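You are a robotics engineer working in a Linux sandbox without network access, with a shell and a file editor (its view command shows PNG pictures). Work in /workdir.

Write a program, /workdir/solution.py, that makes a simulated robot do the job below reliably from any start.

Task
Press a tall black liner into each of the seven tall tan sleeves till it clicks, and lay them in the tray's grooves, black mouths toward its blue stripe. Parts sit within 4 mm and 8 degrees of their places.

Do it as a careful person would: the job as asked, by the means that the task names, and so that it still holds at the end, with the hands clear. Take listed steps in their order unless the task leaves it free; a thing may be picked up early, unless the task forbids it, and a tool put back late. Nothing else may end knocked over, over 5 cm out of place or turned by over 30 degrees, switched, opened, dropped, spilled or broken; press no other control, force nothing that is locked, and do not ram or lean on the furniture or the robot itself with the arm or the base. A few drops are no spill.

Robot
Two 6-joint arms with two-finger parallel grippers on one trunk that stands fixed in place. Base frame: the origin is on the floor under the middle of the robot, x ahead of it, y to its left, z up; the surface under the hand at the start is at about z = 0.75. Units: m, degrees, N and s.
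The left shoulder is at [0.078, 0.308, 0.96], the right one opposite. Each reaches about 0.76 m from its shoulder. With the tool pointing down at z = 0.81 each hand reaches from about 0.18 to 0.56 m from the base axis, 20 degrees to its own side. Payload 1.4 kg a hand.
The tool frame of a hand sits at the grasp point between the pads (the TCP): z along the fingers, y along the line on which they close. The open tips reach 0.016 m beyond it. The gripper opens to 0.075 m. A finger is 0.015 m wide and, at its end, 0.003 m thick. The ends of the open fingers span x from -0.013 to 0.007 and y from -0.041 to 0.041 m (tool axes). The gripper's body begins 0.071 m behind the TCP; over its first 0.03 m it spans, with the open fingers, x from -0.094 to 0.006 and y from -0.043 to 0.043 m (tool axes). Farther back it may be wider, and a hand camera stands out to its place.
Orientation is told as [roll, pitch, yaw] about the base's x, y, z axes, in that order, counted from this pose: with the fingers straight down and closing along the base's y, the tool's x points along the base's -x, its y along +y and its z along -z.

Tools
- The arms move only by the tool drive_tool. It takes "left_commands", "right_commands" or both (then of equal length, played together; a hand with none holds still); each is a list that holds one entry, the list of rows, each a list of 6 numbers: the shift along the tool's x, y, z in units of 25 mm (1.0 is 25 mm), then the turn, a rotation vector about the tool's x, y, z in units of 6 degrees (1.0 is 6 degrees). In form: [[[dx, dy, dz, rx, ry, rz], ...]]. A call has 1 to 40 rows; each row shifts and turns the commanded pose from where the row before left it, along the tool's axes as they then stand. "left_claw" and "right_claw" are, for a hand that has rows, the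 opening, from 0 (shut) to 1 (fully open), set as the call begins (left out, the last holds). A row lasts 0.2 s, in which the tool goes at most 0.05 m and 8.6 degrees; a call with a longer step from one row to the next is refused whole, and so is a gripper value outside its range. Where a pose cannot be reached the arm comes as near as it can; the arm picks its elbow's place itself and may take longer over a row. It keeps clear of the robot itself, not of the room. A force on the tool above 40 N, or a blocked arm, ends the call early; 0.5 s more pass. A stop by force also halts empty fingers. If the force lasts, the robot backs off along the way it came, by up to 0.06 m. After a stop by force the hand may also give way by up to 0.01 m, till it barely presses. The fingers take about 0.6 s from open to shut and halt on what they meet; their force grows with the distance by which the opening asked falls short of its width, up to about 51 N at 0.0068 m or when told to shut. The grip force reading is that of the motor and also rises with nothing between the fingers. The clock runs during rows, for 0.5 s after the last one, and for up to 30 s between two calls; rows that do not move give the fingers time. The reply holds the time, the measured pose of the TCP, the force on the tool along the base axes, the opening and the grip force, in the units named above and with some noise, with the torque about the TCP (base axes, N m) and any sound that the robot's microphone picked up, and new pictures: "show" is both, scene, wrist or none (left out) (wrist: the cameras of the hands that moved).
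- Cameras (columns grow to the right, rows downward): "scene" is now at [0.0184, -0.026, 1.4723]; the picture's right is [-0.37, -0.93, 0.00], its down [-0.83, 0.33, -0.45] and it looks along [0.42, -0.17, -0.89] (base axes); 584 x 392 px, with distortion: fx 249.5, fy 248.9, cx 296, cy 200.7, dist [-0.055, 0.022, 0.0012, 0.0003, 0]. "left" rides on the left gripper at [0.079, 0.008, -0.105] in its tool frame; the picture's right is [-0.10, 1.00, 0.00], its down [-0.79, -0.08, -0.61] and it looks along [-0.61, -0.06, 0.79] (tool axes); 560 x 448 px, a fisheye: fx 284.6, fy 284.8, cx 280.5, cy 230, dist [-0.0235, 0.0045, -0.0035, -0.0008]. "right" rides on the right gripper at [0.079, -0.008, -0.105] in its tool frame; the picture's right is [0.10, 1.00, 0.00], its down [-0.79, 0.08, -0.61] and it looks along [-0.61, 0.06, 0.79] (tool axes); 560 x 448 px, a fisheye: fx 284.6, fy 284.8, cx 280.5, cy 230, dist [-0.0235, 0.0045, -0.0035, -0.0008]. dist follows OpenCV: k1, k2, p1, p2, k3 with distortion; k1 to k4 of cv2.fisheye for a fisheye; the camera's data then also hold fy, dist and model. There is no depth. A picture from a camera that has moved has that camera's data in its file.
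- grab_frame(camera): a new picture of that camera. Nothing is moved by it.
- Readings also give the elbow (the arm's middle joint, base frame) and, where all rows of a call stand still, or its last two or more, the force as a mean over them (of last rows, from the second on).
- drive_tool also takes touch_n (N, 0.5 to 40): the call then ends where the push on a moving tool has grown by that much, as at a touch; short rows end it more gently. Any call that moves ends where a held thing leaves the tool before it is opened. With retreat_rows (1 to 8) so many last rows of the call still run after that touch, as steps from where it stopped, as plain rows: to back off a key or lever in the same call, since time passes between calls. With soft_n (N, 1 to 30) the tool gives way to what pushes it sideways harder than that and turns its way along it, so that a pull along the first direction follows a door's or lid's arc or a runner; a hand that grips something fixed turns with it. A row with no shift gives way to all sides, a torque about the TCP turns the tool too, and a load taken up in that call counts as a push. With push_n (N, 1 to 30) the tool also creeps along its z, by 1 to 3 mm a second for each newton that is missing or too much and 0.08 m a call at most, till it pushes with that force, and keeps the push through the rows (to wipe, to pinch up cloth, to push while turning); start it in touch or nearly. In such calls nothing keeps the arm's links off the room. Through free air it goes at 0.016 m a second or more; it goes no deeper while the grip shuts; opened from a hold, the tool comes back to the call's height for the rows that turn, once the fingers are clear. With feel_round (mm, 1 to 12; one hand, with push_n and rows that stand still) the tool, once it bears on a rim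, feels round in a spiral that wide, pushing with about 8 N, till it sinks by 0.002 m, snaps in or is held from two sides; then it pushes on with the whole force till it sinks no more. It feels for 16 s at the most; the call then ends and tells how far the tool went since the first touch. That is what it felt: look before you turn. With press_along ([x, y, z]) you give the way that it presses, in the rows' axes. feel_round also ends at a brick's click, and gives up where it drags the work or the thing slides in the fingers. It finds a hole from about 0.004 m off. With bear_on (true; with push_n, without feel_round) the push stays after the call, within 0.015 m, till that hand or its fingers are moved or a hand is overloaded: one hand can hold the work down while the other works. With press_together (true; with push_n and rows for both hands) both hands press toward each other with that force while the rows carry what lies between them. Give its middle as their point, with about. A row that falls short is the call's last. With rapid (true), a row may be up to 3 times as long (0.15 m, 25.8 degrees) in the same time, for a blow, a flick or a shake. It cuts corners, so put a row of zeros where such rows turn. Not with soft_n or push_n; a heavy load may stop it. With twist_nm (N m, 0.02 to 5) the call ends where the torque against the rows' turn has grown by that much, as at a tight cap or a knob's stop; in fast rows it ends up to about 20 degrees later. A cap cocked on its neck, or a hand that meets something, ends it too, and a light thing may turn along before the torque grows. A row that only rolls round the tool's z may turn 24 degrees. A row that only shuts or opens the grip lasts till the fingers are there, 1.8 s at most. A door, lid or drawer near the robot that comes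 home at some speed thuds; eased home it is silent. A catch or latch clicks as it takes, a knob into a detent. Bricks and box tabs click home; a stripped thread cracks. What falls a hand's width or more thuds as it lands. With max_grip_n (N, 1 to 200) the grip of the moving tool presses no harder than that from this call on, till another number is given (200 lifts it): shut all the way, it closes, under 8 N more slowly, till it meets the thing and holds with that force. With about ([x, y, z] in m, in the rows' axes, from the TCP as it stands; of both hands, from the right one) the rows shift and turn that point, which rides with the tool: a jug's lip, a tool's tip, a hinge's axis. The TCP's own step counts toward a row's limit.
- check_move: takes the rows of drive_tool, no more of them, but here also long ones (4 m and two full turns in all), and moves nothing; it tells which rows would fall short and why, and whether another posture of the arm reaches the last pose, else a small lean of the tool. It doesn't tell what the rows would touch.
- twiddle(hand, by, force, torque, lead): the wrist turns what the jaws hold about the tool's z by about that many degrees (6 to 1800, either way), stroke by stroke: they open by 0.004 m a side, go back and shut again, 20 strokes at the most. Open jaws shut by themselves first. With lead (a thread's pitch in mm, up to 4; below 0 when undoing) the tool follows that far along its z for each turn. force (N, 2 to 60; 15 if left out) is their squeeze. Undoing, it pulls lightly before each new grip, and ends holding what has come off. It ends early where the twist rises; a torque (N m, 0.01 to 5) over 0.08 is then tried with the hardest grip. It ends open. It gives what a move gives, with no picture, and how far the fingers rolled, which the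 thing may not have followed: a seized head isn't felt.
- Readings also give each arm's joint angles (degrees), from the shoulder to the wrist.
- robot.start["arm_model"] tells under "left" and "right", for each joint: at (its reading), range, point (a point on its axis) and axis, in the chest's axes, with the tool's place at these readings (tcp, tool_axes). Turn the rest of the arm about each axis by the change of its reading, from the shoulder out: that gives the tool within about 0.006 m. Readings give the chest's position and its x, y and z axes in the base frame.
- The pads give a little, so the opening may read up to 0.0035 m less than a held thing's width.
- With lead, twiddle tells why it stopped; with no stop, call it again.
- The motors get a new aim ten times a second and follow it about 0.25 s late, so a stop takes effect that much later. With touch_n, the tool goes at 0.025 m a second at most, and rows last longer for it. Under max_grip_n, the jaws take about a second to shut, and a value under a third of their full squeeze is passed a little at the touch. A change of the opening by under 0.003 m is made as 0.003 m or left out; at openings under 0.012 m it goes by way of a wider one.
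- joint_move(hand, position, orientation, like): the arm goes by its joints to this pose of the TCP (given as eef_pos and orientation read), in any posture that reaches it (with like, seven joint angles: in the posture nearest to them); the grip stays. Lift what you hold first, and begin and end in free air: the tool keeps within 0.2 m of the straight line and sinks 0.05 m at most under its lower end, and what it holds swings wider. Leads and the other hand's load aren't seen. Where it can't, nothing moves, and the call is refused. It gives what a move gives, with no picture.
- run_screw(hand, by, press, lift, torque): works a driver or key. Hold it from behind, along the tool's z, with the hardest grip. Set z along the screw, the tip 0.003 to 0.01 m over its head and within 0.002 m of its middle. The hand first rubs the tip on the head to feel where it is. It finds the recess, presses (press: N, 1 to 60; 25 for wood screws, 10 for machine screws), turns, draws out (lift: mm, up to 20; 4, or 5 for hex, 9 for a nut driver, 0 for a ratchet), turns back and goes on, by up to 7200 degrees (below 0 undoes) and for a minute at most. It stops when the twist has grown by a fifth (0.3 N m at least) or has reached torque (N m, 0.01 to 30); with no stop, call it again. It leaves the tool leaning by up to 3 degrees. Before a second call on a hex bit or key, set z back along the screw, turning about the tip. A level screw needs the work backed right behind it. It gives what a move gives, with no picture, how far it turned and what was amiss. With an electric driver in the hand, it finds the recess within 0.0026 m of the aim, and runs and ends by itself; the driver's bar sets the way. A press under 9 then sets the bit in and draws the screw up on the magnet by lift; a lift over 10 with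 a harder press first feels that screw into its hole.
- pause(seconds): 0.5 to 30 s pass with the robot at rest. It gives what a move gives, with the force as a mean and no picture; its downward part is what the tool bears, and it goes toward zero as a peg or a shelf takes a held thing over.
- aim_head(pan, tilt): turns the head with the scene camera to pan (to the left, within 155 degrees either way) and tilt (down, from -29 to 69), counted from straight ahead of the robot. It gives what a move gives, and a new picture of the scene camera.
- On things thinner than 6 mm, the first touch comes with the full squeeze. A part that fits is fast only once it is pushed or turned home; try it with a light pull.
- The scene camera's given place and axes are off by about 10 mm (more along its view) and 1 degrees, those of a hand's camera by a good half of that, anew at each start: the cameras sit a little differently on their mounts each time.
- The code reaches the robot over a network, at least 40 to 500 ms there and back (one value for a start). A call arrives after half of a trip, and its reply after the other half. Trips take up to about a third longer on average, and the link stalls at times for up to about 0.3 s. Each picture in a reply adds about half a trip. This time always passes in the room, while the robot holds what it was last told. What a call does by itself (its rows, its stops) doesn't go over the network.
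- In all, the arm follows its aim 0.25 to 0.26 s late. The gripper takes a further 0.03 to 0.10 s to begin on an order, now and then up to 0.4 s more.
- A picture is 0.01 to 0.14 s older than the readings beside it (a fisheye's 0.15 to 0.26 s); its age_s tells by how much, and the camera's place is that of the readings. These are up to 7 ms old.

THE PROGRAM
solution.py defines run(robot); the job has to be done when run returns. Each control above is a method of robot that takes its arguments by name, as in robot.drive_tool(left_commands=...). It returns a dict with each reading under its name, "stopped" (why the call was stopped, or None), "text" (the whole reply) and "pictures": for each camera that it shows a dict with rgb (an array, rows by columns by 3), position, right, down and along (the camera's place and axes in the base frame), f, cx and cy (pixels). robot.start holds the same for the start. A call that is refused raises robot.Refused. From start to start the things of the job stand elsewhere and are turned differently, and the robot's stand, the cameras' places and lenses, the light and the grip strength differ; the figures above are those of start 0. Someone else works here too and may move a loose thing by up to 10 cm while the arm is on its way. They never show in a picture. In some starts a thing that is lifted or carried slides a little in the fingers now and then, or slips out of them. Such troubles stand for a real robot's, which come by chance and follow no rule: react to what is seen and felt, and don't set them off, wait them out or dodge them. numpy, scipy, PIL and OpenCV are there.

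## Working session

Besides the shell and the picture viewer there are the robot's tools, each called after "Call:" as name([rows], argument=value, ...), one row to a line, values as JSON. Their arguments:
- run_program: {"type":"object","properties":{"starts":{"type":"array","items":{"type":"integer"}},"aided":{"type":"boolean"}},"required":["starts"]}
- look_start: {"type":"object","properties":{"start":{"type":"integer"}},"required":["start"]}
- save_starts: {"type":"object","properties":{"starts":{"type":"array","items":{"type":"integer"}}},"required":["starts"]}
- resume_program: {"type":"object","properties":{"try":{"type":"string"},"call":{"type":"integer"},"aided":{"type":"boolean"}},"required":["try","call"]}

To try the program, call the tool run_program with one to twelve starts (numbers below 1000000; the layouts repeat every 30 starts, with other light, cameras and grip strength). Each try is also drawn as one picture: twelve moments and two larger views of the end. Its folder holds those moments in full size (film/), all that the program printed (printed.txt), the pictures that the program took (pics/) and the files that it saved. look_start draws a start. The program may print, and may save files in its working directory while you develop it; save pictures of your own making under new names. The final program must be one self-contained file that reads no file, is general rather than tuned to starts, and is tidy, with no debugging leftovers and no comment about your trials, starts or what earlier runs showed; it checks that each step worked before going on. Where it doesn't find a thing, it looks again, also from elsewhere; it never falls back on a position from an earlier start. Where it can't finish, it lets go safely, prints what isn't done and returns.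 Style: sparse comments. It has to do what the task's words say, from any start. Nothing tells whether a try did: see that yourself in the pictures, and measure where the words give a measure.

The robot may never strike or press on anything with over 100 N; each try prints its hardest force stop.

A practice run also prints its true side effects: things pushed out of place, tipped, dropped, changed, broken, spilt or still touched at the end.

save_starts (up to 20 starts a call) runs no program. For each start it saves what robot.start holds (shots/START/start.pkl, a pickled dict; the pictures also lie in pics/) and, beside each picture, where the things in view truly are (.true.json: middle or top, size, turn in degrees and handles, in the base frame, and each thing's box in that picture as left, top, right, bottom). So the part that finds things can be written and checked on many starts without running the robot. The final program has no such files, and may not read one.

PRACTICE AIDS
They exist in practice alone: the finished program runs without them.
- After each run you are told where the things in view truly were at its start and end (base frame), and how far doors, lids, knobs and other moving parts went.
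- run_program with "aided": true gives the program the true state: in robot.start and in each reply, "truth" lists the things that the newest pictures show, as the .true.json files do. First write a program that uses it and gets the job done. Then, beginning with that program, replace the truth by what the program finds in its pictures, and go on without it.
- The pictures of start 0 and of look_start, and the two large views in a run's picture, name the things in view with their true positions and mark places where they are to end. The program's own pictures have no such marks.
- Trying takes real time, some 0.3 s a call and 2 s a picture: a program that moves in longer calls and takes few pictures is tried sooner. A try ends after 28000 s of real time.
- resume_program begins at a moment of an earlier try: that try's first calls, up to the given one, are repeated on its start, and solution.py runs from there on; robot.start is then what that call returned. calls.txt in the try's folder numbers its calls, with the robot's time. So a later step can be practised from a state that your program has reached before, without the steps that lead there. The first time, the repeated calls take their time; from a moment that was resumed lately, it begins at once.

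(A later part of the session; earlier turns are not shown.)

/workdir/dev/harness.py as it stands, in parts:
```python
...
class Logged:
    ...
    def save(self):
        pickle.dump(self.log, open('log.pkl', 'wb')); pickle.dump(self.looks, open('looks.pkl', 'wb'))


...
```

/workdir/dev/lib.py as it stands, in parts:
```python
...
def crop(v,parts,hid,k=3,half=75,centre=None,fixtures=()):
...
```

View /workdir/view/a.png

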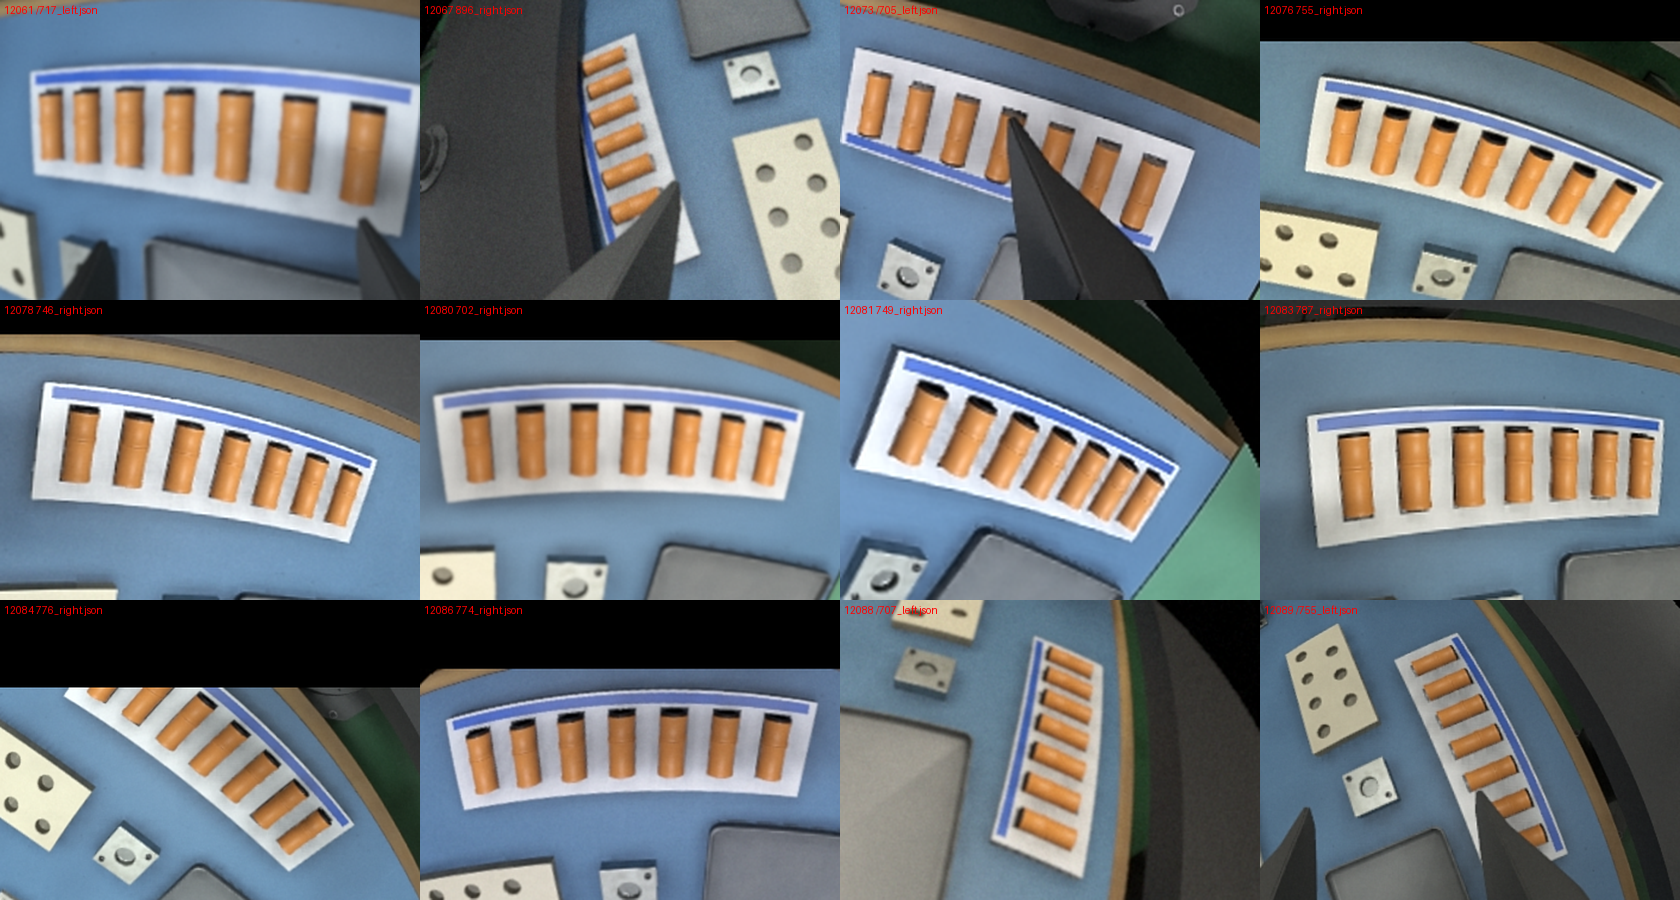

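```bash
cd /workdir; cmp solution.py /tmp/solution_final.py && echo same; ls runs | tail -20; cat dev/ends2.py; cat dev/spot.py; wc -l solution.py
```

```text
same
056_start12034
056_start12036
056_start12038
056_start12039
056_start12041
056_start12043
056_start12044
058_start12031
059_start12061
059_start12067
059_start12073
059_start12076
059_start12078
059_start12080
059_start12081
059_start12083
059_start12084
059_start12086
059_start12088
059_start12089
import sys,glob,numpy as np,cv2
from PIL import Image, ImageDraw
run=sys.argv[1]; starts=sys.argv[2:]
im=Image.new('RGB',(3*540,len(starts)*300))
for r,s in enumerate(starts):
    d=glob.glob(f'/workdir/runs/{run}_start{s}')[0]; c=[]
    for f in sorted(glob.glob(d+'/pics/*.png'))[-7:]:
        a=np.array(Image.open(f).convert('RGB')).astype(int)
        m=((a[...,0]>a[...,2]+60)&(a[...,0]>a[...,1]+30)).astype(np.uint8)
        n,lab,st,cc=cv2.connectedComponentsWithStats(cv2.morphologyEx(m,cv2.MORPH_OPEN,np.ones((5,5),np.uint8)))
        big=[i for i in range(1,n) if 150<st[i,4]<2500 and cc[i,1]<260]
        if len(big)>=3:
            big=sorted(big,key=lambda i:-st[i,4])[:7]; c.append((sum(st[i,4] for i in big),f,cc[big]))
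    for k,(_,f,cc) in enumerate(sorted(c,key=lambda t:-t[0])[:3]):
        lo,hi=cc.min(0)-35,cc.max(0)+35; mid=(lo+hi)/2; w=max(hi[0]-lo[0],(hi[1]-lo[1])*1.8)
        p=Image.open(f).crop((int(mid[0]-w/2),int(mid[1]-w/3.6),int(mid[0]+w/2),int(mid[1]+w/3.6))).resize((540,300),Image.LANCZOS)
        ImageDraw.Draw(p).text((4,4),s+' '+f[-13:],fill='red'); im.paste(p,(540*k,300*r))
im.save('/workdir/view/a.png')
import glob, json, sys, numpy as np
from PIL import Image, ImageDraw
def spot(d,t,pick=None,w0=22,n=12,cols=4,size=(400,300),out='/workdir/view/a.png',far=0.45):
    rows=[]
    for f in sorted(glob.glob(d+'/pics/*.json')):
        j=json.load(open(f)); p=np.array(j['position']); r=np.array(t)-p
        if j.get('model')!='fisheye': continue
        q=np.array([r@j['right'],r@j['down'],r@j['along']])
        if q[2]<=0: continue
        a=np.arctan2(np.hypot(q[0],q[1]),q[2]); uv=np.array([j['cx'],j['cy']])+j['f']*a*q[:2]/np.hypot(q[0],q[1])
        if 30<uv[0]<530 and 20<uv[1]<280 and np.linalg.norm(r)<far: rows.append((f,uv,np.linalg.norm(r)))
    print([r[0].split('/')[-1][:5] for r in rows])
    rows=[r for r in rows if pick is None or pick(int(r[0].split('/')[-1][:3]))][-n:]
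    im=Image.new('RGB',(cols*size[0],-(-len(rows)//cols)*size[1]))
    for k,(f,uv,dist) in enumerate(rows):
        w=w0/dist; h=w*size[1]/size[0]
        c=Image.open(f[:-4]+'png').crop((int(uv[0]-w),int(uv[1]-h),int(uv[0]+w),int(uv[1]+h))).resize(size,Image.LANCZOS)
        ImageDraw.Draw(c).text((4,4),f[-14:],fill='red'); im.paste(c,(size[0]*(k%cols),size[1]*(k//cols)))
    im.save(out)
2020 solution.py
```

```bash
cd /workdir; tail -30 runs/059_start12067/printed.txt; echo; tail -12 runs/059_start12073/printed.txt; ls runs/059_start12067; python dev/ends2.py 059 12067 12073
```

```text
the liner slid in the fingers
the right hand did not get where it was sent; looking again
the tray is not where it was; looking again
the case slid in the fingers
the tray is not where it was; looking again
the case slid in the fingers
the right hand did not get where it was sent; looking again
the case slid in the fingers
All 7 cases lie in their grooves.

the liner slid in the fingers
the liner slid in the fingers
All 7 cases lie in their grooves.
calls.txt
film
film.png
pics
printed.txt
solution.py
```

View /workdir/view/a.png

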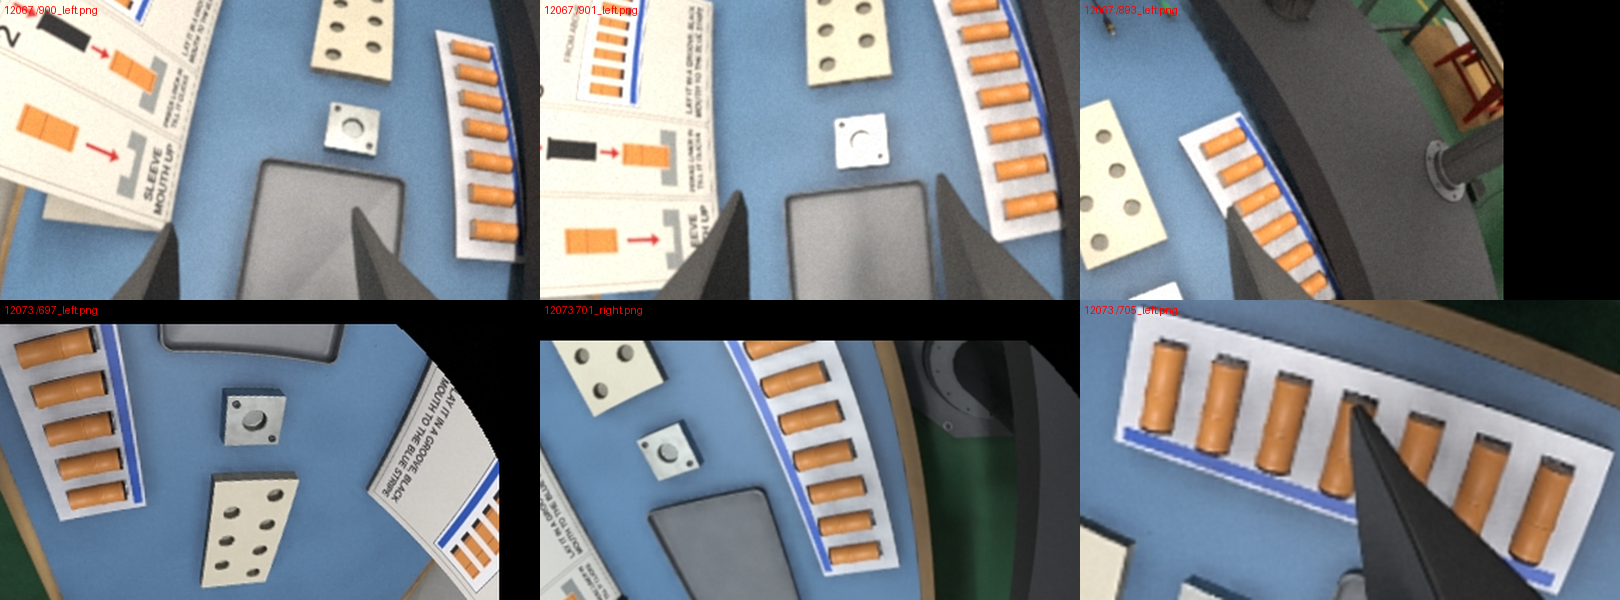

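```bash
cd /workdir; python - <<'E'
import glob, json, numpy as np, cv2
from PIL import Image, ImageDraw
d='runs/059_start12067'
fs=sorted(glob.glob(d+'/pics/*.png'))[-24:]
im=Image.new('RGB',(6*280,4*224))
for k,f in enumerate(fs):
    p=Image.open(f).convert('RGB').resize((280,224),Image.LANCZOS)
    ImageDraw.Draw(p).text((4,4),f[-14:],fill='red'); im.paste(p,(280*(k%6),224*(k//6)))
im.save('view/a.png')
E
ls runs/059_start12067/film
```

```text
00_0s.png
01_68s.png
02_130s.png
03_217s.png
04_320s.png
05_505s.png
06_705s.png
07_1026s.png
08_1207s.png
09_1498s.png
10_1753s.png
11_2113s.png
```

View /workdir/view/a.png

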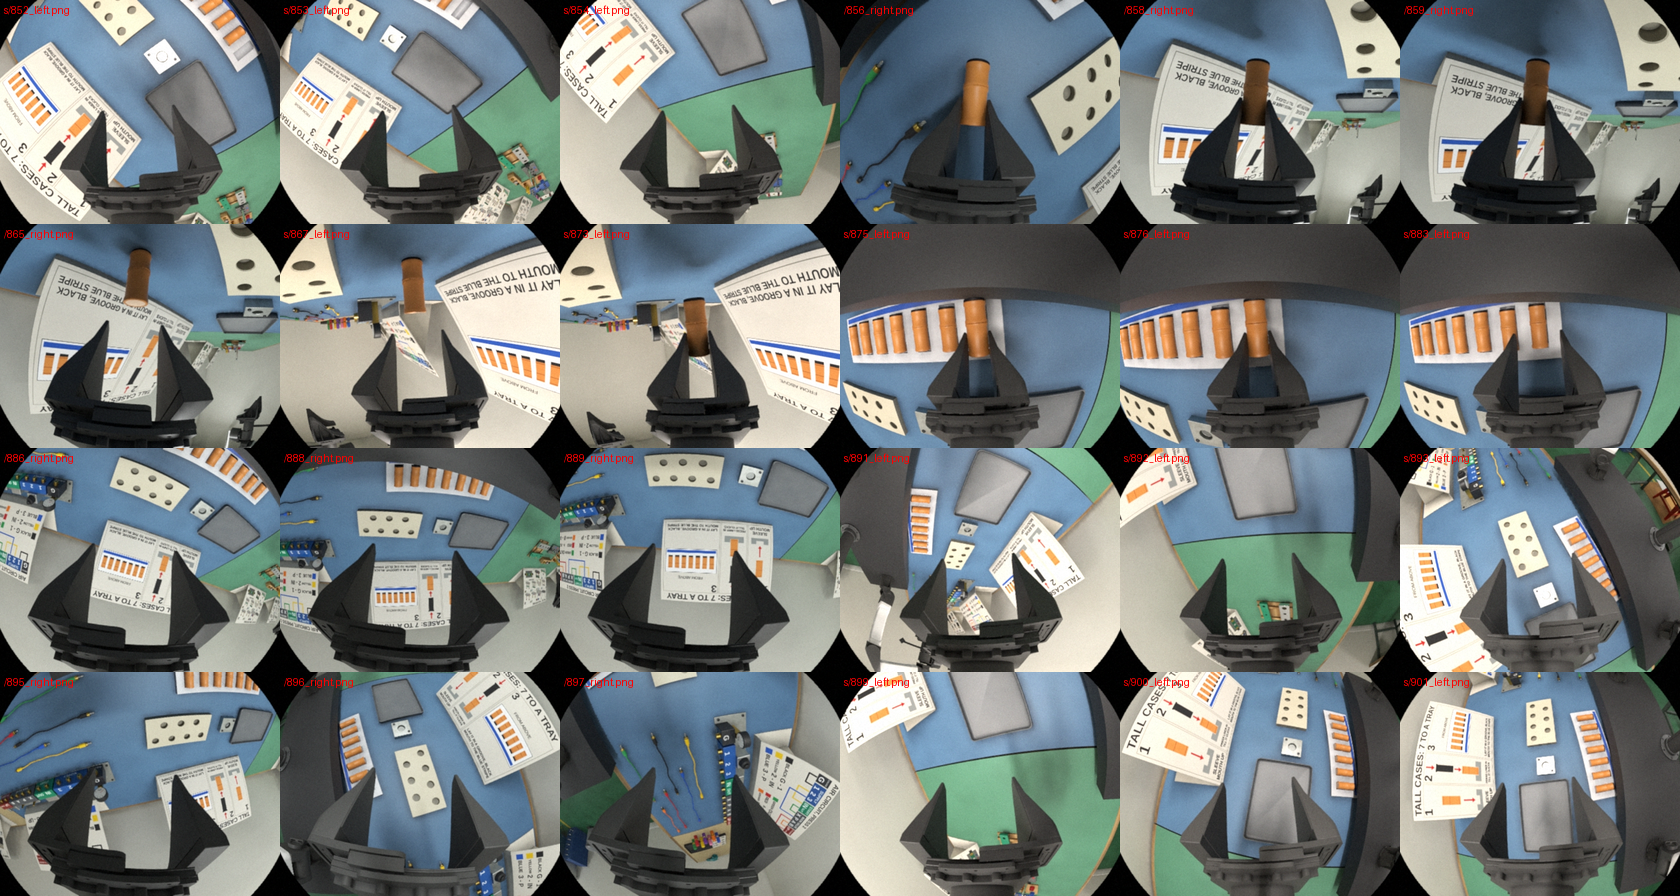

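```bash
cd /workdir; python - <<'E'
from PIL import Image, ImageDraw
d='runs/059_start12067/pics/'; e='runs/059_start12073/pics/'
im=Image.new('RGB',(1600,1000))
for k,(f,box) in enumerate([(d+'883_left.png',(0,120,340,290)),(d+'888_right.png',(190,0,460,135)),(e+'697_left.png',(0,0,400,200)),(e+'701_right.png',(120,0,520,200))]):
    p=Image.open(f).convert('RGB').crop(box).resize((800,400),Image.LANCZOS)
    ImageDraw.Draw(p).text((4,4),f[5:],fill='red'); im.paste(p,(800*(k%2),400*(k//2)))
im.crop((0,0,1600,800)).save('view/a.png')
E
```

```text
(no output)
```

View /workdir/view/a.png

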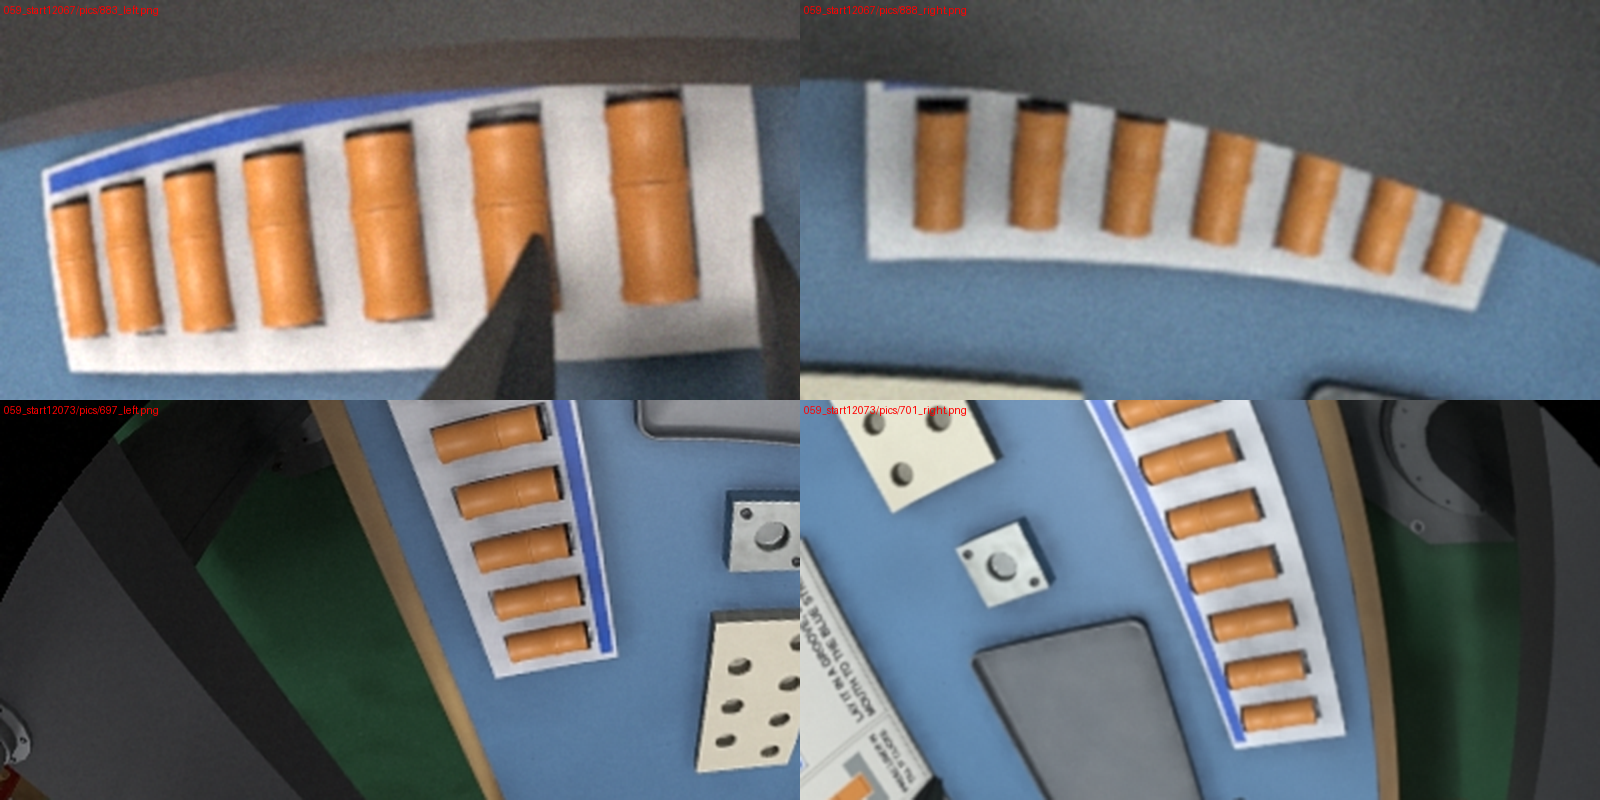

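```bash
cd /workdir; python -m py_compile solution.py && echo compiles; cmp solution.py runs/059_start12089/solution.py && echo "identical to the tested file"; grep -nE "open\(|pickle|np\.load|imwrite|\.save\(|truth|TODO|DEBUG" solution.py; grep -n "^import\|^from" solution.py; grep -c "#" solution.py; for d in runs/059_*; do echo "$d: $(tail -1 $d/printed.txt) | slid: $(grep -c slid $d/printed.txt)"; done
```

```text
compiles
identical to the tested file
6:import contextlib
7:import copy
8:import functools
10:import cv2
11:import numpy as np
12:from scipy.spatial.transform import Rotation
12
runs/059_start12061: All 7 cases lie in their grooves. | slid: 2
runs/059_start12067: All 7 cases lie in their grooves. | slid: 4
runs/059_start12073: All 7 cases lie in their grooves. | slid: 2
runs/059_start12076: All 7 cases lie in their grooves. | slid: 0
runs/059_start12078: All 7 cases lie in their grooves. | slid: 0
runs/059_start12080: All 7 cases lie in their grooves. | slid: 1
runs/059_start12081: All 7 cases lie in their grooves. | slid: 1
runs/059_start12083: All 7 cases lie in their grooves. | slid: 1
runs/059_start12084: All 7 cases lie in their grooves. | slid: 0
runs/059_start12086: All 7 cases lie in their grooves. | slid: 0
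runs/059_start12088: All 7 cases lie in their grooves. | slid: 2
runs/059_start12089: All 7 cases lie in their grooves. | slid: 0
```

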